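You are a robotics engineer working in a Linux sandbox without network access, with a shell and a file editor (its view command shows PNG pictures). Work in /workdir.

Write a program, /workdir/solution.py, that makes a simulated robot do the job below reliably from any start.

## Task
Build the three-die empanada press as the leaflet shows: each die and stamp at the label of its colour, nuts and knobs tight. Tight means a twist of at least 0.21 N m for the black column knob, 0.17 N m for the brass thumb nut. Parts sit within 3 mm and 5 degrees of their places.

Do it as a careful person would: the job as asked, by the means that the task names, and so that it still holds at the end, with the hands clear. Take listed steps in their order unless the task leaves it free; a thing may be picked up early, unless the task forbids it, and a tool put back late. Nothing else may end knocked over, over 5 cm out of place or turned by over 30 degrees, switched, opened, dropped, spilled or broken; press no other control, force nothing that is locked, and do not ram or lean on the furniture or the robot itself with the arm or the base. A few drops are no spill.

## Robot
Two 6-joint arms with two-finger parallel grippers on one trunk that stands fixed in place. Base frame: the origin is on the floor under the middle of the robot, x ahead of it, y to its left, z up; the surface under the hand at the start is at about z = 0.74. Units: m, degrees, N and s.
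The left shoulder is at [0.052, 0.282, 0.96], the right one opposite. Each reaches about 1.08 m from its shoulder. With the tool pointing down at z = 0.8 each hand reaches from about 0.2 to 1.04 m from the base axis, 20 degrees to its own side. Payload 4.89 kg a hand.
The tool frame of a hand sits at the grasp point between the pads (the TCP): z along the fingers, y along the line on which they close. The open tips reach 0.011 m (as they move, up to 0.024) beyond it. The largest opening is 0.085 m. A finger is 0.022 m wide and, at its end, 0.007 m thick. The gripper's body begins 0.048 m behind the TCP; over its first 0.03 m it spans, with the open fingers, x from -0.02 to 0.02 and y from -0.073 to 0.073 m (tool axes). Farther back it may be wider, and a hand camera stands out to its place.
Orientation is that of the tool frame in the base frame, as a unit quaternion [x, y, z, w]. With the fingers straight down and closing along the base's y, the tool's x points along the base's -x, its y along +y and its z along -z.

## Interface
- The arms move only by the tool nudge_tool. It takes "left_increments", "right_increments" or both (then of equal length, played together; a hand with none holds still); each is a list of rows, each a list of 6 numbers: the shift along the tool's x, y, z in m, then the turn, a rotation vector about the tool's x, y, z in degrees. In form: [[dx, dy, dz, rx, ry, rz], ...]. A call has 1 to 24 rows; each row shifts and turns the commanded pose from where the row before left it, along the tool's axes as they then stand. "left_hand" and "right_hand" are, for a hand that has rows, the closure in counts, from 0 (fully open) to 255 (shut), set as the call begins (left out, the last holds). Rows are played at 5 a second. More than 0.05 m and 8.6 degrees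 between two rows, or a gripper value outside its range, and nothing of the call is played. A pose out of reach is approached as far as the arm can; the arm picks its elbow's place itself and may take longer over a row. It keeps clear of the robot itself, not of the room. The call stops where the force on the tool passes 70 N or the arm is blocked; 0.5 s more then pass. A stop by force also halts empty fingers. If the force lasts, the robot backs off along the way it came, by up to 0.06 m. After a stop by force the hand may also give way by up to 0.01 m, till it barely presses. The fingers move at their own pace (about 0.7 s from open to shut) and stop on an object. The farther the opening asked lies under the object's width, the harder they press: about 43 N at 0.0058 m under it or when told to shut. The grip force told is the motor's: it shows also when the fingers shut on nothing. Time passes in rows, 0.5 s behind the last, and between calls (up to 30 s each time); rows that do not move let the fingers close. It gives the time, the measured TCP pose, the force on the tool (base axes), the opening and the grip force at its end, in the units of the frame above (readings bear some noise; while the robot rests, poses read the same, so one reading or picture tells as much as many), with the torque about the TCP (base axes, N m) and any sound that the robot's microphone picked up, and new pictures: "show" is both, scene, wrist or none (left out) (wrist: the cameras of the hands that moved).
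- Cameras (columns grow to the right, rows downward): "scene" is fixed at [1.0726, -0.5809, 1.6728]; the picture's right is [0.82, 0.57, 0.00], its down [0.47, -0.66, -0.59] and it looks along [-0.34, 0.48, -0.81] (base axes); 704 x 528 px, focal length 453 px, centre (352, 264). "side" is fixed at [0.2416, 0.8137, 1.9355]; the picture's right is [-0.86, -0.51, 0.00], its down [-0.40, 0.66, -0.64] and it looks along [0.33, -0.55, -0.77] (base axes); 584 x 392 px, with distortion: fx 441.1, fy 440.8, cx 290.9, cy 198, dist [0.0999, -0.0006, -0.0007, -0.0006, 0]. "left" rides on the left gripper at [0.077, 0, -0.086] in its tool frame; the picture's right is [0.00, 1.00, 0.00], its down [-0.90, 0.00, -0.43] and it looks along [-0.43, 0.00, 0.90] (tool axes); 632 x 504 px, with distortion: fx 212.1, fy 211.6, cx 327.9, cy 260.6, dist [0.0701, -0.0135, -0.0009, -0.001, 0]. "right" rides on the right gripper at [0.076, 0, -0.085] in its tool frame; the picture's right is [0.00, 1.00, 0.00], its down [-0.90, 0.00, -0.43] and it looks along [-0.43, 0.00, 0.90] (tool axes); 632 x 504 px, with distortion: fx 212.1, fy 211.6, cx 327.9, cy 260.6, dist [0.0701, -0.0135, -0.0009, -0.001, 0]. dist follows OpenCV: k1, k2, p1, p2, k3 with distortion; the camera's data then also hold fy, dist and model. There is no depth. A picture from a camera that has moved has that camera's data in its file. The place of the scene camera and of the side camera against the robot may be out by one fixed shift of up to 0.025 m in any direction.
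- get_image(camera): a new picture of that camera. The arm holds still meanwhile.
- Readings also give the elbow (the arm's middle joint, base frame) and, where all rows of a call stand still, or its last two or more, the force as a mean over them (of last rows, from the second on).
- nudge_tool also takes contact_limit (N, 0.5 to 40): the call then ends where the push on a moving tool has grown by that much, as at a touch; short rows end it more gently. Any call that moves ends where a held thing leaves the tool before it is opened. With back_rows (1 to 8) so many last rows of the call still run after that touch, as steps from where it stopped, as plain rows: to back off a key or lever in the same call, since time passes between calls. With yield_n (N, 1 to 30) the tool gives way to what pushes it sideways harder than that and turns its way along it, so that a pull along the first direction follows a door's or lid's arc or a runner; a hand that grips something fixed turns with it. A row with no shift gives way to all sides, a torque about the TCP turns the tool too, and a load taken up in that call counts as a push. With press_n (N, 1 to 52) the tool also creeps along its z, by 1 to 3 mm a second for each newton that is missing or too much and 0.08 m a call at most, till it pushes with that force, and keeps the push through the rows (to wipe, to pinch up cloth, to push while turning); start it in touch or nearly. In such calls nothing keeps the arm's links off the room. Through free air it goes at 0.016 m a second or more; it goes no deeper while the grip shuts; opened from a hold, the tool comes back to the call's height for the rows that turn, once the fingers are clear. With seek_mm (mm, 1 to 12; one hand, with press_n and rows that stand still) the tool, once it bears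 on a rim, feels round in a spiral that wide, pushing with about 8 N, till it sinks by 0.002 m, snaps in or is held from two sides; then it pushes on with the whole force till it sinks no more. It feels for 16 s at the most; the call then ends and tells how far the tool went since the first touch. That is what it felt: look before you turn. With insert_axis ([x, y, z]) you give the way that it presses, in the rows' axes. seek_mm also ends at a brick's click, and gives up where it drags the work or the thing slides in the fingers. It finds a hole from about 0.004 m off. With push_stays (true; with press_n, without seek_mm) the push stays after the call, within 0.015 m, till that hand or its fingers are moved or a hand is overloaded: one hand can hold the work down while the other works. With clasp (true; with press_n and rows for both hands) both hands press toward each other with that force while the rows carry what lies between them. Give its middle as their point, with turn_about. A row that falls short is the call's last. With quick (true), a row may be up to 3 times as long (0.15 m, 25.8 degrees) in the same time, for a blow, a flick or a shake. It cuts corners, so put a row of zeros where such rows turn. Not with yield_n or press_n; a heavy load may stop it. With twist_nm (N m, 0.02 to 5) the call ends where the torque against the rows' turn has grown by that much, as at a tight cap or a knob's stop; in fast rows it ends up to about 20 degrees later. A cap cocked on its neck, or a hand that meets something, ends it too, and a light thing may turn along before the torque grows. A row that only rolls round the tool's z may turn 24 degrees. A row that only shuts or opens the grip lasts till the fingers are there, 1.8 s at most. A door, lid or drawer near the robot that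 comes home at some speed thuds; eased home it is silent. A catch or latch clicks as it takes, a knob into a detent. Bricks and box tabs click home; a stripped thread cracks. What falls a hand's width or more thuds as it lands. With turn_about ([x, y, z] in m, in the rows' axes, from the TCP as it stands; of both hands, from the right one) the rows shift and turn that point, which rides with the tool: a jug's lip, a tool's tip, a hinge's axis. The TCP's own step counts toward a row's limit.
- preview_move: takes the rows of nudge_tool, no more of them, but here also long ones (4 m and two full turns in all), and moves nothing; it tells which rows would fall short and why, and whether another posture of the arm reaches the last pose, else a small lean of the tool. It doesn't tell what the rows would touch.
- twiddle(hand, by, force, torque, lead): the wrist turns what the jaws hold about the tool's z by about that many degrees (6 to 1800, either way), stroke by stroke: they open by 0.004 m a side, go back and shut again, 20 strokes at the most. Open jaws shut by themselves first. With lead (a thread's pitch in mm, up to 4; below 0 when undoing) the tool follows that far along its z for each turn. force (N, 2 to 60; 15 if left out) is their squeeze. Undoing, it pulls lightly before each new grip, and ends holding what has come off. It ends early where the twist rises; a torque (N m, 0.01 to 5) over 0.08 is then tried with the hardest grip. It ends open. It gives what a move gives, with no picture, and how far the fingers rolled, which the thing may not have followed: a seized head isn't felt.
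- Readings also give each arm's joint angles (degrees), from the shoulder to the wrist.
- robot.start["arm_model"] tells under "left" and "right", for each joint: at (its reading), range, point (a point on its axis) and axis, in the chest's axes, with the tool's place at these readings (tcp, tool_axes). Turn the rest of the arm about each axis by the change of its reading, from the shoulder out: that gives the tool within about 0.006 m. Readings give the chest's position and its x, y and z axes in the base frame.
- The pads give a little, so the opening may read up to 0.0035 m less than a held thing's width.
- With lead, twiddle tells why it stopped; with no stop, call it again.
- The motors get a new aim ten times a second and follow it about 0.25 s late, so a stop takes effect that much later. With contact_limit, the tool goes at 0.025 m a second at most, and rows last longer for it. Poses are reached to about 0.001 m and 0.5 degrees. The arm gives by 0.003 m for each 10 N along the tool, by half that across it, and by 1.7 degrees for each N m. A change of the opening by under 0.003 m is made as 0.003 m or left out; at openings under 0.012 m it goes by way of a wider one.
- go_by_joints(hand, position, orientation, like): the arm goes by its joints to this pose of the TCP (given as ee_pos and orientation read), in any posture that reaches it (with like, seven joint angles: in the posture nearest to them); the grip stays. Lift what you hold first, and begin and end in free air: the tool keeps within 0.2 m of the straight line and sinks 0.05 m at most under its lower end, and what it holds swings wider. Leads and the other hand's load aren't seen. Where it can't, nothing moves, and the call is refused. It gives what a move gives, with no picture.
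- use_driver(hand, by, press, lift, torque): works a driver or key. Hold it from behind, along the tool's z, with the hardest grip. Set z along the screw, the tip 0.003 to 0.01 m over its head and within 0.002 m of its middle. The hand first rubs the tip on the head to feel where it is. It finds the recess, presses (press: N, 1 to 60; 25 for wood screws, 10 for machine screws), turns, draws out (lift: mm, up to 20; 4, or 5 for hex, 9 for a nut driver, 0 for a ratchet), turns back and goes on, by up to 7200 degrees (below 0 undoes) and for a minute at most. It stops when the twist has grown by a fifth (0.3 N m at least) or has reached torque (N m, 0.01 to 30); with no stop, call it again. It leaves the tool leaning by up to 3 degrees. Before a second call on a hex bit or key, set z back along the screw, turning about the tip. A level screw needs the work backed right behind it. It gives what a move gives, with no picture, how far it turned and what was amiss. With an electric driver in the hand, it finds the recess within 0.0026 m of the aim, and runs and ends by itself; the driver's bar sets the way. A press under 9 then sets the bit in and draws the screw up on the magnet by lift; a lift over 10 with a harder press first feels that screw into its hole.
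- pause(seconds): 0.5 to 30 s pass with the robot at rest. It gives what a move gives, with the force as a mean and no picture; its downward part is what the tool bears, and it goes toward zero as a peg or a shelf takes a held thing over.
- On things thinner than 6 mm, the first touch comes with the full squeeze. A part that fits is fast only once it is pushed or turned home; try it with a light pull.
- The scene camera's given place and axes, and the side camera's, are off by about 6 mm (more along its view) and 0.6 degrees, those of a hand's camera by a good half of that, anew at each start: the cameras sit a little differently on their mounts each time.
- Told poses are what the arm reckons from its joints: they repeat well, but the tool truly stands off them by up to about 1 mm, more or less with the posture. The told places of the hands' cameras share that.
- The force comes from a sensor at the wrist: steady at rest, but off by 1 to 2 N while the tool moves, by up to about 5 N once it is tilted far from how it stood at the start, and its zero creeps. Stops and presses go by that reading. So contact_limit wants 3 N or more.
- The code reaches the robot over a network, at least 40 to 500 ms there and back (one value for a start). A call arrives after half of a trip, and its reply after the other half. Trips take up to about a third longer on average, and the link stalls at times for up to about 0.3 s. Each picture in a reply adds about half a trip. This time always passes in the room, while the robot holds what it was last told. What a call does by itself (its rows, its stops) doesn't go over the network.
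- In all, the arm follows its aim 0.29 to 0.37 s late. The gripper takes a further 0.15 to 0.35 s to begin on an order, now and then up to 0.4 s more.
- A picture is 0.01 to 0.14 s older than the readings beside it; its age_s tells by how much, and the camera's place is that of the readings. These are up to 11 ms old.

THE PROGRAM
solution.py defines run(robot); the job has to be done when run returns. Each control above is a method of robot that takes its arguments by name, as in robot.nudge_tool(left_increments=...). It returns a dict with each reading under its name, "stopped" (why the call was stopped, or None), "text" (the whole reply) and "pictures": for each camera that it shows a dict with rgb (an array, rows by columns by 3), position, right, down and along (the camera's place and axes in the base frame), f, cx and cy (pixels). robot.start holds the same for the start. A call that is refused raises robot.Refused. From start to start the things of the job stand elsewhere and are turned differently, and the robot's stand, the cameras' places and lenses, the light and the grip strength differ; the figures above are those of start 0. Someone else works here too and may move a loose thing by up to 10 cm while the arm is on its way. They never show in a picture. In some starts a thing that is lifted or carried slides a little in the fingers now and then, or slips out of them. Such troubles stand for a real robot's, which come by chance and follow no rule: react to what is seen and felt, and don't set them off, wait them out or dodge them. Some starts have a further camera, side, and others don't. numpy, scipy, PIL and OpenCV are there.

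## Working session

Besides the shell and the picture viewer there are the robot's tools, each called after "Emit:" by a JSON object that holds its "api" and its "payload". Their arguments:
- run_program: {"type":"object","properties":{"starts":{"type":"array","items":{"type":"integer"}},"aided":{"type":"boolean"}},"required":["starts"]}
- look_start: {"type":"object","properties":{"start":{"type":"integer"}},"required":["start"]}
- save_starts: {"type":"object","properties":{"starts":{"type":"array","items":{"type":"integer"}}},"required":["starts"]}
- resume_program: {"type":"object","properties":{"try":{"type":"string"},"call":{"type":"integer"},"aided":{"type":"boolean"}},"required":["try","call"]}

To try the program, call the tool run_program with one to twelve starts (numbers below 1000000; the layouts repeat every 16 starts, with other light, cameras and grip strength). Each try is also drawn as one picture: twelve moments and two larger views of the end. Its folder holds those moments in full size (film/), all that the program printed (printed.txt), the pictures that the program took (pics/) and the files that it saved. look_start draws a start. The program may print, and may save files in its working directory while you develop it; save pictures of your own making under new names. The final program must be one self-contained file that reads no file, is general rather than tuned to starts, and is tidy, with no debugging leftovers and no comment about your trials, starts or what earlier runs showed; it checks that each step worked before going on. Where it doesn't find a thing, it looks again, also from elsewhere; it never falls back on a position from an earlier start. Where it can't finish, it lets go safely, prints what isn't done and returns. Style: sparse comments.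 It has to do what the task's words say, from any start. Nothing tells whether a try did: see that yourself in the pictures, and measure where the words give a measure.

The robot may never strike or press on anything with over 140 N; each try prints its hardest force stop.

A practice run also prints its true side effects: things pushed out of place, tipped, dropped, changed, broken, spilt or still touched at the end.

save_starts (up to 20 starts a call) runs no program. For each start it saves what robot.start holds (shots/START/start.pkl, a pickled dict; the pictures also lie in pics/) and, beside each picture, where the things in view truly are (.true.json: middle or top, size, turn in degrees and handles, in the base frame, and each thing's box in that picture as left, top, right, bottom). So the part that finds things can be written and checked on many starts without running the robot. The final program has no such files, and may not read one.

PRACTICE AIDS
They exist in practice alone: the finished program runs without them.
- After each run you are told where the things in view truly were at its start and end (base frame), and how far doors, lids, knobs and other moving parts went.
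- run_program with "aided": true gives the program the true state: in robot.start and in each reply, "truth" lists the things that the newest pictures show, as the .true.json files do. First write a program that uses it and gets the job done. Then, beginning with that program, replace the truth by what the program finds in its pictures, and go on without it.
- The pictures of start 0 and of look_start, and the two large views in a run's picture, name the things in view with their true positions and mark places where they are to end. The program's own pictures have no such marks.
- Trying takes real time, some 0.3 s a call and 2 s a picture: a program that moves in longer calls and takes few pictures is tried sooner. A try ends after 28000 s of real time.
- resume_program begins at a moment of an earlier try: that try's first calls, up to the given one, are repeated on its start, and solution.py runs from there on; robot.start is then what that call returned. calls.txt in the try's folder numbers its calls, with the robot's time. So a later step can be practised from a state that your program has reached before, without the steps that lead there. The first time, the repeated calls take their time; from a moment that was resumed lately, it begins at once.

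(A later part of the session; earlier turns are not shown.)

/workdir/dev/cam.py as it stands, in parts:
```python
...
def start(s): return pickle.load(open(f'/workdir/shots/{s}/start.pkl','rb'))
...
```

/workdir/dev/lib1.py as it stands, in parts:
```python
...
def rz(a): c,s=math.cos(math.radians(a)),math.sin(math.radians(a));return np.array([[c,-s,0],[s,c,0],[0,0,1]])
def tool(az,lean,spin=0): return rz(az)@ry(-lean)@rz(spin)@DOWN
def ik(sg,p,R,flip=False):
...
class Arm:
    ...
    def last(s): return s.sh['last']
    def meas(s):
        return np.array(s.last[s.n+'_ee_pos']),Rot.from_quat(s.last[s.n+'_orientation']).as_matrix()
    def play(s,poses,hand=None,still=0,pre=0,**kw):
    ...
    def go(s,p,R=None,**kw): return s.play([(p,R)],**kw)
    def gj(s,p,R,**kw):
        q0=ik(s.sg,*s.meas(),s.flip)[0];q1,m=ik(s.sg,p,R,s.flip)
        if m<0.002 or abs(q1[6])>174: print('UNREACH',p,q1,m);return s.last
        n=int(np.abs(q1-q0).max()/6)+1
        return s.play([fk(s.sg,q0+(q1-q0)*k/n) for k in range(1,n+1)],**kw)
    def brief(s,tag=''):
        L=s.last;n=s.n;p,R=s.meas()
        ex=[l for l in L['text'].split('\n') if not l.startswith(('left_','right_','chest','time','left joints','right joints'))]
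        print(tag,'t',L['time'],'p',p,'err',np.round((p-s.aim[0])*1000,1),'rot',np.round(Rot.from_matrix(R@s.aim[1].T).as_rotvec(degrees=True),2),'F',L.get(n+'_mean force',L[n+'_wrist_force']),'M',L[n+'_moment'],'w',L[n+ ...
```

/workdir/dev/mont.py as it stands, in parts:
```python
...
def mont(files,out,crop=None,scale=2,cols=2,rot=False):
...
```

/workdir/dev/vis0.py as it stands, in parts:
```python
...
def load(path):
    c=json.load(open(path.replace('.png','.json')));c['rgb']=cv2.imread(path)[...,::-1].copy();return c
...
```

```bash
cd /workdir; ls; ls dev runs; cat dev/lib1.py; cat dev/vis0.py
```

```text
dev
pics
runs
shots
solution.py
start0
dev:
ba0.py
ba1.py
cal0.npy
cam.py
col0.py
kin.py
lib0.py
lib1.py
m1.py
mont.py
vis0.py

runs:
002_start1
003_start0
004_start0
005_start0
006_start1
006_start13
006_start14
006_start2
006_start4
006_start9
import numpy as np, math, cv2, json, pickle, time
from scipy.spatial.transform import Rotation as Rot
DOWN=np.diag([-1.,1,-1])
CAM_T=np.array([0.077,0,-0.086])
def rx(a): c,s=math.cos(math.radians(a)),math.sin(math.radians(a));return np.array([[1,0,0],[0,c,-s],[0,s,c]])
def ry(a): c,s=math.cos(math.radians(a)),math.sin(math.radians(a));return np.array([[c,0,s],[0,1,0],[-s,0,c]])
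def rz(a): c,s=math.cos(math.radians(a)),math.sin(math.radians(a));return np.array([[c,-s,0],[s,c,0],[0,0,1]])
def tool(az,lean,spin=0): return rz(az)@ry(-lean)@rz(spin)@DOWN
def ik(sg,p,R,flip=False):
    W=np.asarray(p)-0.242*R[:,2]-np.array([0.06,0.42*sg,0.96])
    r=math.hypot(W[0],W[1])
    a=math.degrees(math.atan2(W[1],W[0])+sg*math.asin(0.134/r))
    M=rz(-a)@R@DOWN
    g=math.degrees(math.asin(np.clip(-M[1,2],-1,1)));b=math.degrees(math.atan2(M[0,2],M[2,2]));d=math.degrees(math.atan2(M[1,0],M[1,1]))
    if flip: g=180-g;b+=180;d+=180
    u=math.sqrt(r*r-0.134**2)-0.1*math.cos(math.radians(b));v=W[2]+0.1*math.sin(math.radians(b))
    D=math.hypot(u,v)
    c=(D*D-0.425**2-0.392**2)/(2*0.425*0.392)
    e=math.acos(np.clip(c,-1,1))
    q2=math.degrees(math.atan2(u,v)-math.atan2(0.392*math.sin(e),0.425+0.392*math.cos(e)));e=math.degrees(e)
    w=lambda x,lo:(x-lo)%360+lo
    return np.array([-sg*a,q2,0,e,w(q2+e-b,-76),w(90+sg*g,-180),w(sg*d,-180)]),0.817-D
def fk(sg,q):
    A=rz(-sg*q[0]);B=A@ry(q[1]+q[3]-q[4]);R=B@rx(sg*(q[5]-90))@rz(sg*q[6])@DOWN
    W=np.array([0.06,0.42*sg,0.96])+A@(ry(q[1])@[0,0,0.425]+ry(q[1]+q[3])@[0,0,0.392]+[0,-0.134*sg,0])+0.1*B[:,0]
    return W+0.242*R[:,2],R
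class Arm:
    def __init__(s,robot,name,sh):
        s.r=robot;s.n=name;s.sh=sh;s.sg=1 if name=='left' else -1;s.flip=False
    @property
    def last(s): return s.sh['last']
    def meas(s):
        return np.array(s.last[s.n+'_ee_pos']),Rot.from_quat(s.last[s.n+'_orientation']).as_matrix()
    def play(s,poses,hand=None,still=0,pre=0,**kw):
        p,R=s.meas();rows=[[0.]*6]*pre
        for p1,R1 in poses:
            R1=R if R1 is None else R1
            rv=Rot.from_matrix(R.T@R1).as_rotvec(degrees=True);d=np.array(p1)-p
            n=max(1,int(np.ceil(np.linalg.norm(d)/kw.get('step',0.045))),int(np.ceil(np.linalg.norm(rv)/8.4)))
            dR=Rot.from_rotvec(rv/n,degrees=True).as_matrix()
            for i in range(n):
                rows.append([float(x) for x in list(R.T@d/n)+list(rv/n)]);R=R@dR
            p=np.array(p1,float)
        kw.pop('step',None)
        rows+=[[0.]*6]*still;s.aim=(p,R)
        while rows:
            a={s.n+'_increments':rows[:24]};rows=rows[24:]
            if hand is not None:a[s.n+'_hand']=int(hand)
            k=dict(kw)
            if rows: k.pop('show',None)
            s.sh['last']=s.r.nudge_tool(**a,**k)
            if s.last['stopped']: break
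        return s.last
    def go(s,p,R=None,**kw): return s.play([(p,R)],**kw)
    def gj(s,p,R,**kw):
        q0=ik(s.sg,*s.meas(),s.flip)[0];q1,m=ik(s.sg,p,R,s.flip)
        if m<0.002 or abs(q1[6])>174: print('UNREACH',p,q1,m);return s.last
        n=int(np.abs(q1-q0).max()/6)+1
        return s.play([fk(s.sg,q0+(q1-q0)*k/n) for k in range(1,n+1)],**kw)
    def brief(s,tag=''):
        L=s.last;n=s.n;p,R=s.meas()
        ex=[l for l in L['text'].split('\n') if not l.startswith(('left_','right_','chest','time','left joints','right joints'))]
        print(tag,'t',L['time'],'p',p,'err',np.round((p-s.aim[0])*1000,1),'rot',np.round(Rot.from_matrix(R@s.aim[1].T).as_rotvec(degrees=True),2),'F',L.get(n+'_mean force',L[n+'_wrist_force']),'M',L[n+'_moment'],'w',L[n+'_grip_width'],L[n+'_finger_force'],'stop',L['stopped'],ex)
import numpy as np, cv2, math, json
from scipy.spatial.transform import Rotation as Rot
def rotv(v): return cv2.Rodrigues(np.asarray(v,float))[0]
class View:
    def __init__(s,pic,cal=None):
        s.rgb=pic['rgb'];s.img=cv2.GaussianBlur(s.rgb.astype(np.float32),(0,0),0.6)
        s.C0=np.array(pic['position'],float)
        u,_,v=np.linalg.svd(np.array([pic['right'],pic['down'],pic['along']],float).T);s.A0=u@v
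        s.K=(pic['f'],pic.get('fy',pic['f']),pic['cx'],pic['cy']);s.d=pic.get('dist',[0]*5)
        s.set(np.zeros(6) if cal is None else cal)
    def set(s,cal): s.C=s.C0+s.A0@cal[:3];s.A=s.A0@rotv(cal[3:6])
    def project(s,P):
        q=(P-s.C)@s.A;z=np.maximum(q[...,2],1e-3);x=np.clip(q[...,0]/z,-2,2);y=np.clip(q[...,1]/z,-2,2)
        k1,k2,p1,p2,k3=s.d;r=np.minimum(x*x+y*y,4.5);g=1+r*(k1+r*(k2+r*k3))
        return np.stack([s.K[2]+s.K[0]*(x*g+2*p1*x*y+p2*(r+2*x*x)),s.K[3]+s.K[1]*(y*g+p1*(r+2*y*y)+2*p2*x*y)],-1)
def sample(img,uv):
    uv=uv.astype(np.float32);return cv2.remap(img,uv[...,0],uv[...,1],cv2.INTER_LINEAR,borderMode=cv2.BORDER_REPLICATE)
def search(v,P,T,reach,W=None):
    uv=v.project(P);t=v.project(P+T*1e-4)-uv;t/=np.linalg.norm(t,axis=1,keepdims=True)+1e-12;n=t[:,::-1]*[1,-1]
    o=np.arange(-reach-1.5,reach+1.6,0.5)
    prof=sum(sample(v.img,uv[:,None]+o[None,:,None]*n[:,None]+k*t[:,None]) for k in (-1,0,1))/3
    g=prof[:,2:]-prof[:,:-2];g=np.linalg.norm(g,axis=2) if W is None else (g*W[:,None]).sum(2);o=o[1:-1]
    pk=(g[:,1:-1]>=g[:,2:])&(g[:,1:-1]>g[:,:-2])
    sc=g[:,1:-1]*pk*np.exp(-0.5*(o[1:-1]/reach)**2*2)
    i=sc.argmax(1)+1;k=np.arange(len(P));a,b,c=g[k,i-1],g[k,i],g[k,i+1]
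    d=o[i]+0.25*(a-c)/np.minimum(a-2*b+c,-1e-6)
    h,w=v.rgb.shape[:2]
    ok=(sc.max(1)>4)&(uv[:,0]>6)&(uv[:,0]<w-6)&(uv[:,1]>6)&(uv[:,1]<h-6)
    return uv+d[:,None]*n,n,ok,b
def line(a,b,n):
    a=np.array(a,float);b=np.array(b,float);f=np.linspace(0.08,0.92,n)[:,None]
    return a+(b-a)*f,np.tile((b-a)/np.linalg.norm(b-a),(n,1))
def rect(cx,cy,w,h,z,nw,nh):
    c=[(cx-w/2,cy-h/2,z),(cx+w/2,cy-h/2,z),(cx+w/2,cy+h/2,z),(cx-w/2,cy+h/2,z)]
    L=[line(c[i],c[(i+1)%4],(nw,nh)[i%2]) for i in range(4)]
    return np.vstack([l[0] for l in L]),np.vstack([l[1] for l in L])
def load(path):
    c=json.load(open(path.replace('.png','.json')));c['rgb']=cv2.imread(path)[...,::-1].copy();return c
def plane(v,o,a,b,ra,rb,res,grid=None):
    A,B=np.meshgrid(np.arange(*ra,res),np.arange(*rb,res))
    uv=v.project(np.array(o)+A[...,None]*np.array(a)+B[...,None]*np.array(b)).astype(np.float32)
    im=cv2.remap(v.rgb,uv[...,0],uv[...,1],cv2.INTER_CUBIC)
    if grid:
      for g in np.arange(-0.3,0.3,grid):
        u=int(round((g-ra[0])/res));w=int(round((g-rb[0])/res))
        col=(255,0,0) if abs(g)<1e-6 else (0,255,255)
        if 0<=u<im.shape[1]: im[::4,u]=col
        if 0<=w<im.shape[0]: im[w,::4]=col
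    return im
```

View /workdir/start0/pics/000_scene.png

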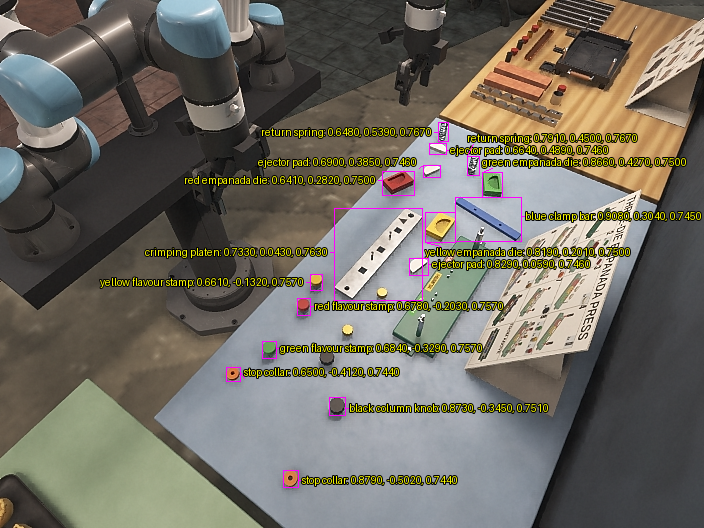

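```bash
cd /workdir; cat dev/mont.py; ls runs/006_start14/pics; cat runs/006_start14/calls.txt | head -30; cat solution.py | tail -30; cat dev/ba1.py
```

```text
import sys
from PIL import Image, ImageDraw
def mont(files,out,crop=None,scale=2,cols=2,rot=False):
    ims=[]
    for f in files:
        im=Image.open(f).convert('RGB')
        if crop: im=im.crop(crop)
        im=im.resize((int(im.width*scale),int(im.height*scale)),Image.LANCZOS)
        if rot: im=im.rotate(180)
        ImageDraw.Draw(im).text((3,3),f.split('/')[-1],fill=(255,255,0))
        ims.append(im)
    w=max(i.width for i in ims);h=max(i.height for i in ims)
    W=Image.new('RGB',(w*cols,h*((len(ims)+cols-1)//cols)))
    for k,i in enumerate(ims): W.paste(i,((k%cols)*w,(k//cols)*h))
    W.save(out)
000_left.json
000_left.png
000_right.json
000_right.png
000_scene.json
000_scene.png
000_side.json
000_side.png
002_left.json
002_left.png
004_left.json
004_left.png
005_left.json
005_left.png
007_left.json
007_left.png
008_left.json
008_left.png
010_left.json
010_left.png
011_right.json
011_right.png
013_right.json
013_right.png
014_right.json
014_right.png
016_right.json
016_right.png
017_right.json
017_right.png
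019_right.json
019_right.png
1 3.1 s nudge_tool
2 6.0 s nudge_tool
3 8.6 s nudge_tool
4 11.1 s nudge_tool
5 15.3 s nudge_tool
6 18.8 s nudge_tool
7 22.1 s nudge_tool
8 25.3 s nudge_tool
9 27.8 s nudge_tool
10 30.4 s nudge_tool
11 34.5 s nudge_tool
12 38.0 s nudge_tool
13 41.4 s nudge_tool
                rows.append([float(x) for x in list(R.T@d/n)+list(rv/n)]);R=R@dR
            p=np.array(p1,float)
        kw.pop('step',None)
        rows+=[[0.]*6]*still;s.aim=(p,R)
        while rows:
            a={s.n+'_increments':rows[:24]};rows=rows[24:]
            if hand is not None:a[s.n+'_hand']=int(hand)
            k=dict(kw)
            if rows: k.pop('show',None)
            s.sh['last']=s.r.nudge_tool(**a,**k)
            if s.last['stopped']: break
        return s.last
    def go(s,p,R=None,**kw): return s.play([(p,R)],**kw)
    def gj(s,p,R,**kw):
        q0=ik(s.sg,*s.meas(),s.flip)[0];q1,m=ik(s.sg,p,R,s.flip)
        if m<0.002 or abs(q1[6])>174: print('UNREACH',p,q1,m);return s.last
        n=int(np.abs(q1-q0).max()/6)+1
        return s.play([fk(s.sg,q0+(q1-q0)*k/n) for k in range(1,n+1)],**kw)
    def brief(s,tag=''):
        L=s.last;n=s.n;p,R=s.meas()
        ex=[l for l in L['text'].split('\n') if not l.startswith(('left_','right_','chest','time','left joints','right joints'))]
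        print(tag,'t',L['time'],'p',p,'err',np.round((p-s.aim[0])*1000,1),'rot',np.round(Rot.from_matrix(R@s.aim[1].T).as_rotvec(degrees=True),2),'F',L.get(n+'_mean force',L[n+'_wrist_force']),'M',L[n+'_moment'],'w',L[n+'_grip_width'],L[n+'_finger_force'],'stop',L['stopped'],ex)
def run(robot):
    sh={'last':robot.start};L=Arm(robot,'left',sh);Rr=Arm(robot,'right',sh)
    Rr.gj([0.55,-0.55,1.1],tool(0,0,0))
    for A in (L,Rr):
        g=A.sg;y0=0.04
        for p,R in (([0.76,y0+g*0.46,0.98],tool(0,15,0)),([0.76,y0+g*0.22,0.98],tool(0,15,0)),([0.88,y0+g*0.04,0.93],tool(0,35,0)),([0.88,y0+g*0.12,0.95],tool(0,20,-90*g)),([0.88,y0+g*0.03,0.91],tool(10*g,45,180)),([0.72,y0+g*0.3,0.97],tool(20*g,12,180))):
            A.gj(p,R,show='wrist',still=1);A.brief()
        if g>0: A.gj([0.55,0.6,1.1],tool(30,0,180))
from vis0 import *
from kin import rz
from scipy.optimize import least_squares
P='/workdir/runs/005_start0/pics/'
names=[77,78,79,81,82,83,86,88,89,90,92,93,94,100,101]
V=[View(load(P+f'{n:03d}_left.png')) for n in names]
def model(x):
    bx,by,bz,yaw,pitch,w,h=x[6:13]
    L=[rect(k*pitch,-0.0,w,h,0,20,5) for k in (-1,0,1)]
    R=rz(yaw-90)
    return np.vstack([l[0] for l in L])@R.T+[bx,by,bz],np.vstack([l[1] for l in L])@R.T
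x=np.array([0]*6+[0.888,0.03,0.758,0,0.08,0.06,0.014]);W=np.repeat([[1,-.5,0],[1,0,-.5],[0,1,-1]],50,axis=0)*1.0
for reach in (7,7,5,3,2,2):
    Pm,T=model(x);obs=[]
    for v in V:
        v.set(x[:6]);q,n,ok,b=search(v,Pm,T,reach,W)
        dark=sample(cv2.erode(v.rgb.max(2),np.ones((5,5))),v.project(Pm)[None])[0]<70
        obs.append((q,n,ok&~dark&(b>8)))
    def res(x,split=False):
        Pm,_=model(x);o=[]
        for v,(q,n,ok) in zip(V,obs):
            v.set(x[:6]);o.append((((v.project(Pm)-q)*n).sum(1))[ok])
        return o if split else np.concatenate(o)
    r=least_squares(res,x,loss='cauchy',f_scale=reach/8,x_scale=[1e-3]*9+[.1]+[1e-3]*3);x=r.x
    print(np.round(x[:3]*1000,2),np.round(np.degrees(x[3:6]),3),np.round(x[6:],5),np.median(abs(r.fun)))
print([ (len(o),round(float(np.median(abs(o))),2)) for o in res(x,True)])
np.save('cal0.npy',x)
```

```bash
cd /workdir/dev; python3 -c "
from mont import mont
P='/workdir/runs/006_start14/pics/'
mont([P+n+'.png' for n in ['002_left','004_left','005_left','008_left','011_right','013_right']],'/tmp/m.png',scale=1,cols=3)
"
```

```text
(no output)
```

View /tmp/m.png

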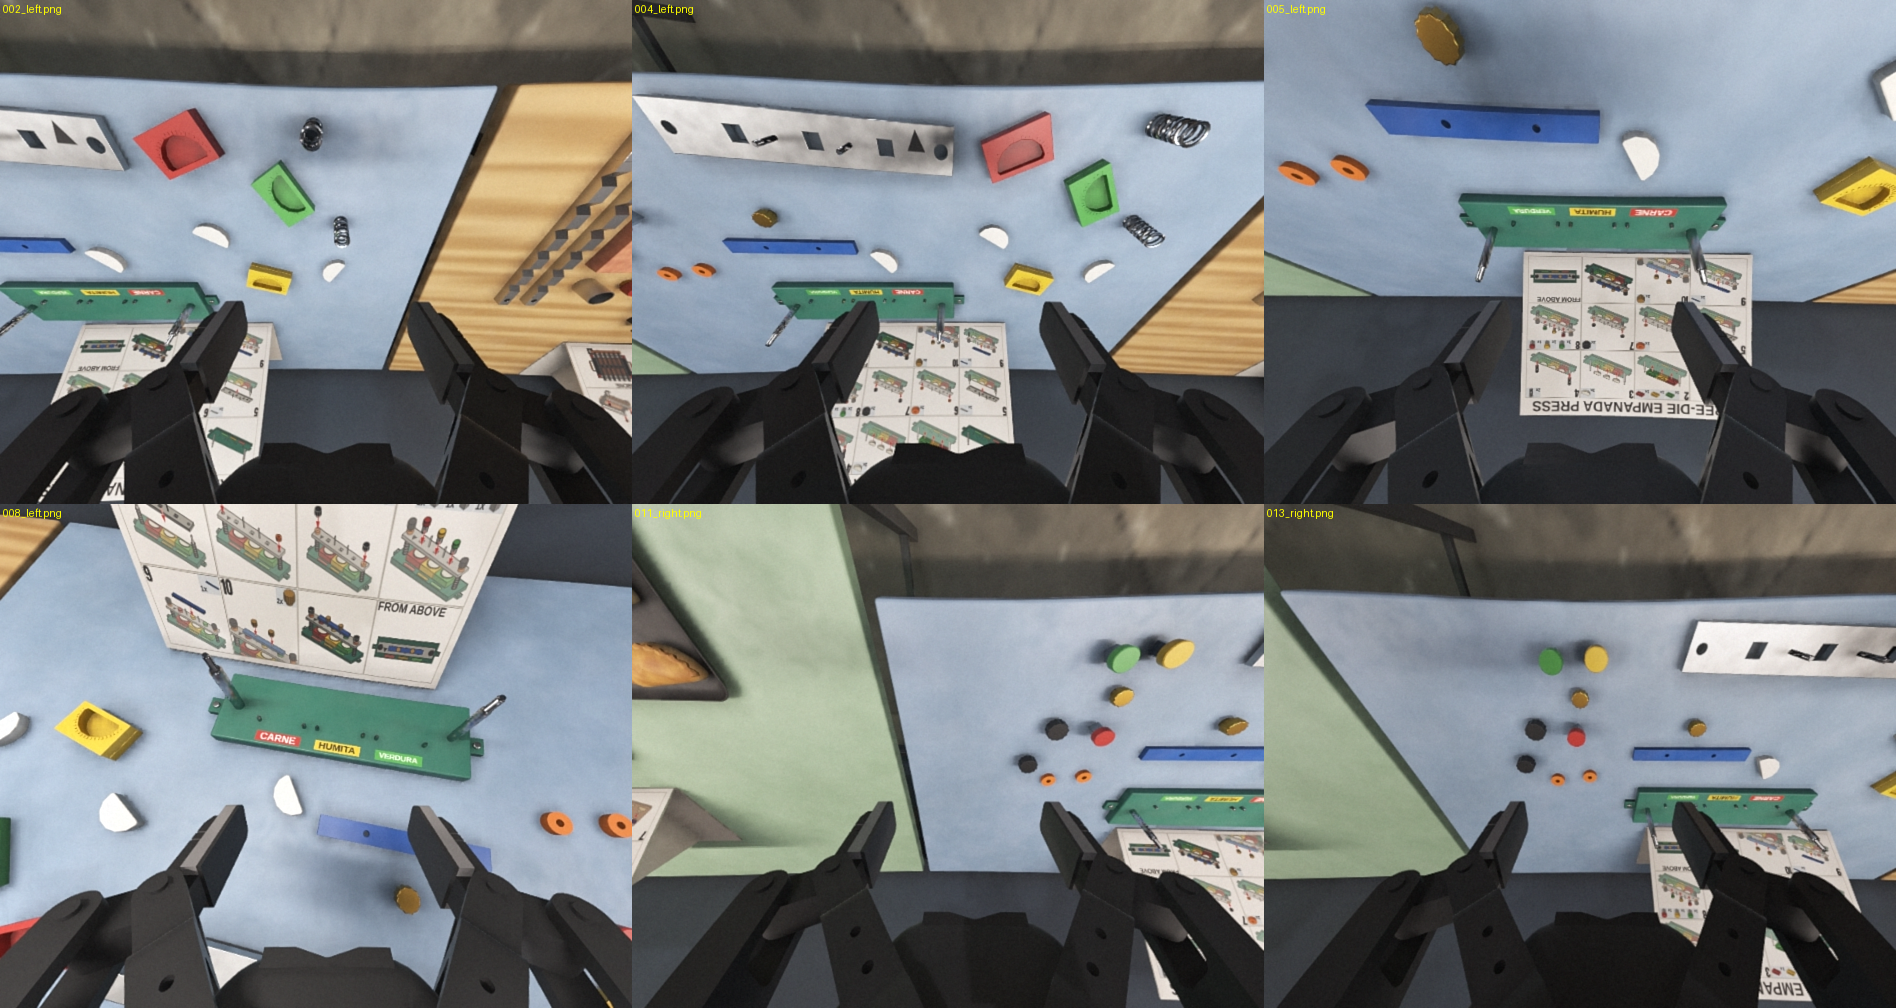

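```bash
cd /workdir; cat > dev/lib2.py <<'EOF'
def tip(w): return 0.011+math.sqrt(0.0575**2-(0.037-(0.0854-w)/2)**2)-0.044
def cnt(w): return int(np.clip(round(255*(1-w/0.085)),0,255))
def tcp(G,R,w,s): return np.array(G)-(tip(w)-s)*R[:,2]
def settle(A,p,R,n=2,**kw):
    for i in range(n): A.go(p,R,**kw)
def truth(A,name):
    return [(t['name'] if 'name' in t else t) for t in A.last.get('truth',[])]
def swing(A,c,deg,dz=0,stepdeg=8,**kw):
    p,R=A.meas();n=max(1,int(math.ceil(abs(deg)/stepdeg)));c=np.array([c[0],c[1],0])
    return A.play([(c+rz(deg*k/n)@(p-c)+[0,0,dz*k/n],rz(deg*k/n)@R) for k in range(1,n+1)],**kw)
EOF
python3 - <<'EOF'
import json
t=json.load(open('/workdir/shots/0/pics/000_scene.true.json'))
print(type(t), (t[:2] if isinstance(t,list) else t))
EOF
cat > dev/e1.py <<'EOF'
def run(robot):
    import os
    try: print(os.getcwd(),os.listdir('/workdir/dev')[:3])
    except Exception as e: print(e)
    sh={'last':robot.start};L=Arm(robot,'left',sh);A=Arm(robot,'right',sh)
    print(type(robot.start['truth']),str(robot.start['truth'])[:300])
    def tk():
        r=robot.get_image(camera='scene');print('   truth',[str(t)[:160] for t in r.get('truth',[]) if 'knob' in str(t)])
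    R=tool(60,20,0);G=np.array([0.873,-0.345,0.757]);p=tcp(G,R,0.032,0.010)
    A.gj(p+[0,0,0.08],R,hand=cnt(0.06));A.go(p+[0,0,0.03],R,show='wrist');A.go(p,R,step=0.01);A.go(p,R);A.brief('at')
    A.play([],hand=255,still=1);A.brief('grip')
    A.go(p+[0,0,0.14],R,show='wrist');A.brief('up')
    c=np.array([0.9296,-0.115]);G=np.array([c[0],c[1],0.843+0.017]);p=tcp(G,R,0.032,0.010)
    A.gj(p+[0,0,0.03],R);A.go(p+[0,0,0.006],R);A.brief('over');A.go(p+[0,0,0.006],R);A.brief('over2');A.go(p+[0,0,0.006],R,show='both',still=2);A.brief('over3')
    A.go(p+[0,0,-0.012],R,step=0.002,contact_limit=4,show='wrist');A.brief('touch');tk()
    A.play([],still=3);A.brief('still')
    for k in range(8):
        swing(A,c,-80,dz=-0.0005,twist_nm=0.25,still=2);A.brief('stroke%d'%k)
        A.play([],hand=cnt(0.044),still=1)
        swing(A,c,80)
        if k in(0,3,7):tk()
        A.play([],hand=255,still=1)
    A.play([],hand=cnt(0.05),still=1,show='both')
EOF
cat dev/lib1.py dev/lib2.py dev/e1.py > solution.py
python3 - <<'EOF'
exec(open('/workdir/solution.py').read())
for az in (60,20,-20):
    R=tool(az,20,0);print(ik(-1,tcp([0.9296,-0.115,0.86],R,0.032,0.01),R))
R=tool(60,20,0);print(ik(-1,tcp([0.873,-0.345,0.757],R,0.032,0.01),R))
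EOF
```

```text
<class 'dict'> {'time_s': 0.0, 'things': [{'name': 'red empanada die', 'centre': [0.641, 0.282, 0.75], 'size': [0.076, 0.048, 0.02], 'yaw': 66.0, 'tilt': 0, 'foot_top_z': [0.74, 0.76], 'box': [382, 171, 414, 195]}, {'name': 'ejector pad', 'centre': [0.69, 0.385, 0.746], 'size': [0.054, 0.027, 0.012], 'yaw': -113.0, 'tilt': 0, 'foot_top_z': [0.74, 0.752], 'box': [423, 165, 440, 177]}, {'name': 'red flavour stamp', 'centre': [0.678, -0.203, 0.757], 'size': [0.028, 0.028, 0.034], 'yaw': -96.0, 'tilt': 0, 'foot_top_z': [0.74, 0.774], 'box': [297, 298, 310, 315]}, {'name': 'yellow empanada die', 'centre': [0.819, 0.201, 0.75], 'size': [0.076, 0.048, 0.02], 'yaw': -90.0, 'tilt': 0, 'foot_top_z': [0.74, 0.76], 'box': [425, 212, 455, 242]}, {'name': 'ejector pad', 'centre': [0.664, 0.489, 0.746], 'size': [0.054, 0.027, 0.012], 'yaw': -178.0, 'tilt': 0, 'foot_top_z': [0.74, 0.752], 'box': [429, 143, 446, 154]}, {'name': 'yellow flavour stamp', 'centre': [0.661, -0.132, 0.757], 'size': [0.028, 0.028, 0.034], 'yaw': -109.0, 'tilt': 0, 'foot_top_z': [0.74, 0.774], 'box': [310, 274, 322, 290]}, {'name': 'green empanada die', 'centre': [0.866, 0.427, 0.75], 'size': [0.076, 0.048, 0.02], 'yaw': -62.0, 'tilt': 0, 'foot_top_z': [0.74, 0.76], 'box': [482, 172, 502, 197]}, {'name': 'ejector pad', 'centre': [0.829, 0.059, 0.746], 'size': [0.054, 0.027, 0.012], 'yaw': -105.0, 'tilt': 0, 'foot_top_z': [0.74, 0.752], 'box': [409, 258, 428, 275]}, {'name': 'green flavour stamp', 'centre': [0.684, -0.329, 0.757], 'size': [0.028, 0.028, 0.034], 'yaw': -7.0, 'tilt': 0, 'foot_top_z': [0.74, 0.774], 'box': [262, 341, 276, 358]}, {'name': 'crimping platen', 'centre': [0.733, 0.043, 0.763], 'size': [0.32, 0.054, 0.047], 'yaw': -92.0, 'tilt': 0, 'foot_top_z': [0.74, 0.787], 'box': [334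, 208, 422, 300]}, {'name': 'blue clamp bar', 'centre': [0.908, 0.304, 0.745], 'size': [0.196, 0.024, 0.01], 'yaw': -9.0, 'tilt': 0, 'foot_top_z': [0.74, 0.75], 'box': [455, 197, 521, 241]}, {'name': 'return spring', 'centre': [0.791, 0.45, 0.767], 'size': [0.023, 0.022, 0.055], 'yaw': 59.0, 'tilt': 0, 'foot_top_z': [0.74, 0.795], 'box': [467, 156, 479, 175]}, {'name': 'stop collar', 'centre': [0.879, -0.502, 0.744], 'size': [0.026, 0.026, 0.009], 'yaw': 31.0, 'tilt': 0, 'foot_top_z': [0.74, 0.749], 'box': [283, 470, 298, 487]}, {'name': 'return spring', 'centre': [0.648, 0.539, 0.767], 'size': [0.023, 0.022, 0.055], 'yaw': -130.0, 'tilt': 0, 'foot_top_z': [0.74, 0.795], 'box': [438, 122, 448, 141]}, {'name': 'stop collar', 'centre': [0.65, -0.412, 0.744], 'size': [0.026, 0.026, 0.009], 'yaw': -113.0, 'tilt': 0, 'foot_top_z': [0.74, 0.749], 'box': [226, 367, 240, 381]}, {'name': 'black column knob', 'centre': [0.873, -0.345, 0.751], 'size': [0.032, 0.032, 0.022], 'yaw': 14.0, 'tilt': 0, 'foot_top_z': [0.74, 0.762], 'box': [329, 397, 345, 415]}]}
(array([  6.52251807,  60.02259743,   0.        ,  43.75675467,
       116.00152464,  74.04661109, -51.75844187]), 0.05874311284497624)
(array([ 10.01275727,  57.19833171,   0.        ,  51.21521029,
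       128.13400246,  86.59943731,  -9.3960132 ]), 0.08011164574087082)
(array([ 14.03010187,  60.49381599,   0.        ,  43.98994052,
       121.26906472, 101.03474188,  32.39713815]), 0.059363111064932306)
(array([-10.08334237,  53.24085076,   0.        ,  72.59272121,
       132.90146275,  71.24248759, -68.91451081]), 0.1582361701127334)
```

Emit:
{"api": "run_program", "payload": {"starts": [0], "aided": true}}

```text
start 0: the program ran to its end; ended at 115 s after 49 calls; force stops 0; side effects: none; picture: runs/007_start0/film.png
truly, at the start (base frame, m): red empanada die middle [0.641, 0.282, 0.75], turned 66.0 degrees; ejector pad middle [0.69, 0.385, 0.746], turned -113.0 degrees; red flavour stamp middle [0.678, -0.203, 0.757], turned -96.0 degrees; yellow empanada die middle [0.819, 0.201, 0.75], turned -90.0 degrees; ejector pad middle [0.664, 0.489, 0.746], turned -178.0 degrees; yellow flavour stamp middle [0.661, -0.132, 0.757], turned -109.0 degrees; green empanada die middle [0.866, 0.427, 0.75], turned -62.0 degrees; ejector pad middle [0.829, 0.059, 0.746], turned -105.0 degrees; green flavour stamp middle [0.684, -0.329, 0.757], turned -7.0 degrees; crimping platen middle [0.733, 0.043, 0.763], turned -92.0 degrees; blue clamp bar middle [0.908, 0.304, 0.745], turned -9.0 degrees; return spring middle [0.791, 0.45, 0.767], turned 59.0 degrees; stop collar middle [0.879, -0.502, 0.744], turned 31.0 degrees; return spring middle [0.648, 0.539, 0.767], turned -130.0 degrees; stop collar middle [0.65, -0.412, 0.744], turned -113.0 degrees; black column knob middle [0.873, -0.345, 0.751], turned 14.0 degrees
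truly, at the end (base frame, m): red empanada die middle [0.641, 0.282, 0.75], turned 66.0 degrees; ejector pad middle [0.69, 0.385, 0.746], turned -113.0 degrees; red flavour stamp middle [0.678, -0.203, 0.757], turned -96.0 degrees; yellow empanada die middle [0.819, 0.201, 0.75], turned -90.0 degrees; ejector pad middle [0.664, 0.489, 0.746], turned -178.0 degrees; yellow flavour stamp middle [0.661, -0.132, 0.757], turned -109.0 degrees; green empanada die middle [0.866, 0.427, 0.75], turned -62.0 degrees; ejector pad middle [0.829, 0.059, 0.746], turned -105.0 degrees; green flavour stamp middle [0.684, -0.329, 0.757], turned -7.0 degrees; crimping platen middle [0.733, 0.043, 0.763], turned -92.0 degrees; blue clamp bar middle [0.908, 0.304, 0.745], turned -9.0 degrees; return spring middle [0.791, 0.45, 0.767], turned 59.0 degrees; stop collar middle [0.879, -0.502, 0.744], turned 31.0 degrees; return spring middle [0.648, 0.539, 0.767], turned -130.0 degrees; stop collar middle [0.65, -0.412, 0.744], turned -113.0 degrees; black column knob middle [0.93, -0.115, 0.848], turned 173.0 degrees
rr [ 0.8 -0.8  8.2] rot [-0.06 -0.14  0.18] F [1.0, 0.2, 1.5] M [-0.14, 0.06, 0.05] w 0.0319 42.9 stop stopped in row 8 (right hand): the force on the tool changed by as much as was asked; the commanded pose now lies on the row's line, as far along as the tool got ["stopped in row 8 (right hand): the force on the tool changed by as much as was asked; the commanded pose now lies on the row's line, as far along as the tool got"]
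   truth ["{'name': 'black column knob', 'centre': [0.93, -0.115, 0.85], 'size': [0.032, 0.032, 0.022], 'yaw': 14.0, 'tilt': 0, 'foot_top_z': [0.839, 0.861]}"]
still t 24.4 p [ 0.9281 -0.1198  0.869 ] err [0. 0. 0.] rot [-0.06  0.1   0.01] F [1.81, -1.12, 1.23] M [-0.13, 0.07, 0.05] w 0.0319 42.6 stop None []
stroke0 t 27.9 p [ 0.9259 -0.1144  0.8685] err [ 1.3 -0.   0. ] rot [-0.16 -0.07 -0.12] F [8.11, -2.4, -0.08] M [-0.15, 0.03, 0.05] w 0.0319 42.7 stop None []
   truth ["{'name': 'black column knob', 'centre': [0.93, -0.115, 0.85], 'size': [0.032, 0.032, 0.022], 'yaw': -66.0, 'tilt': 0, 'foot_top_z': [0.839, 0.861]}"]
stroke1 t 39.3 p [ 0.9238 -0.1138  0.8695] err [-0.9  0.3  0.3] rot [0.14 0.1  0.34] F [4.05, -3.56, 1.59] M [0.05, -0.06, 0.03] w 0.0296 42.8 stop None []
stroke2 t 50.1 p [ 0.9248 -0.1141  0.8685] err [ 1.  -0.3  0.1] rot [-0.53 -0.04  0.21] F [9.62, -1.85, 0.31] M [-0.18, -0.07, -0.03] w 0.0296 42.7 stop None []
stroke3 t 61.0 p [ 0.925  -0.114   0.8679] err [0.7 0.1 0.2] rot [-0.63 -0.14  0.38] F [11.62, -4.24, 1.33] M [-0.04, -0.05, 0.04] w 0.0296 43.0 stop None []
   truth ["{'name': 'black column knob', 'centre': [0.93, -0.115, 0.849], 'size': [0.032, 0.032, 0.022], 'yaw': 48.0, 'tilt': 0, 'foot_top_z': [0.838, 0.86]}"]
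stroke4 t 72.4 p [ 0.9247 -0.1136  0.8674] err [0.7 0.2 0.4] rot [-0.16 -0.17  0.06] F [12.9, -6.55, 0.91] M [-0.07, -0.11, 0.04] w 0.0296 42.9 stop None []
stroke5 t 82.7 p [ 0.9243 -0.1136  0.8663] err [ 1.  -0.2  0.1] rot [-0.21 -0.08  0.29] F [10.86, -9.66, 0.93] M [-0.09, -0.11, 0.01] w 0.0296 42.6 stop None []
stroke6 t 93.0 p [ 0.9261 -0.1143  0.866 ] err [ 1.5 -0.5  0.3] rot [-0.38 -0.33 -0.04] F [17.52, -8.09, 0.05] M [-0.14, -0.28, 0.07] w 0.0319 42.7 stop None []
stroke7 t 103.8 p [ 0.9277 -0.1149  0.8654] err [ 1.4 -0.3  0.1] rot [-0.09 -0.38  0.43] F [25.14, -8.06, 0.97] M [-0.15, -0.32, 0.05] w 0.0296 42.9 stop None []
   truth ["{'name': 'black column knob', 'centre': [0.93, -0.115, 0.848], 'size': [0.032, 0.032, 0.022], 'yaw': 173.0, 'tilt': 0, 'foot_top_z': [0.837, 0.859]}"]
```

```bash
cd /workdir; head -c 2200 runs/007_start0/printed.txt; cat runs/007_start0/calls.txt | sed -n 12,24p | tr '\n' ';'; cd dev;  python3 -c "
from mont import mont
import glob
mont(sorted(glob.glob('/workdir/runs/007_start0/pics/0[0-9][0-9]_right.png'))[1:],'/tmp/m.png',crop=(180,130,480,380),scale=1.6,cols=3)
"
```

```text
/workdir/runs/007_start0 ['cal0.npy', 'ba1.py', 'vis0.py']
<class 'list'> [{'name': 'red empanada die', 'centre': [0.641, 0.282, 0.75], 'size': [0.076, 0.048, 0.02], 'yaw': 66.0, 'tilt': 0, 'foot_top_z': [0.74, 0.76]}, {'name': 'ejector pad', 'centre': [0.69, 0.385, 0.746], 'size': [0.054, 0.027, 0.012], 'yaw': -113.0, 'tilt': 0, 'foot_top_z': [0.74, 0.752]}, {'name': 're
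at t 8.0 p [ 0.8702 -0.3491  0.7695] err [-0.5 -0.1 -0.3] rot [ 0.14 -0.3   0.34] F [0.6, 0.3, 1.2] M [-0.06, 0.13, 0.05] w 0.0604 0.1 stop None []
grip t 9.8 p [ 0.8706 -0.3496  0.7695] err [ 0.4 -0.5  0. ] rot [0.19 0.11 0.04] F [0.87, 0.52, 1.27] M [-0.11, 0.17, 0.06] w 0.0319 42.7 stop None []
up t 11.8 p [ 0.8714 -0.3483  0.9095] err [ 0.7  0.7 -0.3] rot [ 0.11  0.14 -0.18] F [0.9, 0.1, 0.8] M [-0.03, 0.15, 0.05] w 0.0319 43.1 stop None []
over t 16.4 p [ 0.9273 -0.1195  0.8794] err [ 0.  -0.5  0.6] rot [-0.02  0.02  0.21] F [0.4, 0.8, 0.6] M [-0.12, 0.1, 0.04] w 0.0319 42.9 stop None []
over2 t 17.6 p [ 0.9273 -0.1183  0.8782] err [ 0.   0.7 -0.6] rot [-0.02 -0.06 -0.32] F [0.5, 0.6, 0.4] M [-0.07, 0.08, 0.04] w 0.0319 42.7 stop None []
over3 t 19.2 p [ 0.9273 -0.1192  0.8788] err [ 0.  -0.2  0. ] rot [-0.02  0.02  0.21] F [0.67, 1.05, 0.54] M [-0.15, 0.12, 0.02] w 0.0319 43.2 stop None []
touch t 22.0 p [ 0.9281 -0.1198  0.869 ] err [ 0.8 -0.8  8.2] rot [-0.06 -0.14  0.18] F [1.0, 0.2, 1.5] M [-0.14, 0.06, 0.05] w 0.0319 42.9 stop stopped in row 8 (right hand): the force on the tool changed by as much as was asked; the commanded pose now lies on the row's line, as far along as the tool got ["stopped in row 8 (right hand): the force on the tool changed by as much as was asked; the commanded pose now lies on the row's line, as far along as the tool got"]
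   truth ["{'name': 'black column knob', 'centre': [0.93, -0.115, 0.85], 'size': [0.032, 0.032, 0.022], 'yaw': 14.0, 'tilt': 0, 'foot_top_z': [0.839, 0.861]}"]
still t 24.4 p [ 0.9281 -0.1198  0.869 ] err [0. 0. 0.] rot [-0.06  0.1   0.01] F [1.81, -1.12, 1.23] M [-0.13, 0.07, 0.05] w 0.0319 42.6 stop None []
stroke0 t 27.9 p [ 0.9259 -0.1144  0.8685] err [ 1.3 -0.   0. ] rot [-0.16 -0.07 -0.12] F [8.11, -2.4, -0.08] M [-0.15, 0.03, 0.05] 12 22.5 s get_image;13 24.4 s nudge_tool;14 27.9 s nudge_tool;15 29.9 s nudge_tool;16 32.9 s nudge_tool;17 33.3 s get_image;18 35.9 s nudge_tool;19 39.3 s nudge_tool;20 41.4 s nudge_tool;21 44.3 s nudge_tool;22 46.8 s nudge_tool;23 50.1 s nudge_tool;24 52.1 s nudge_tool;
```

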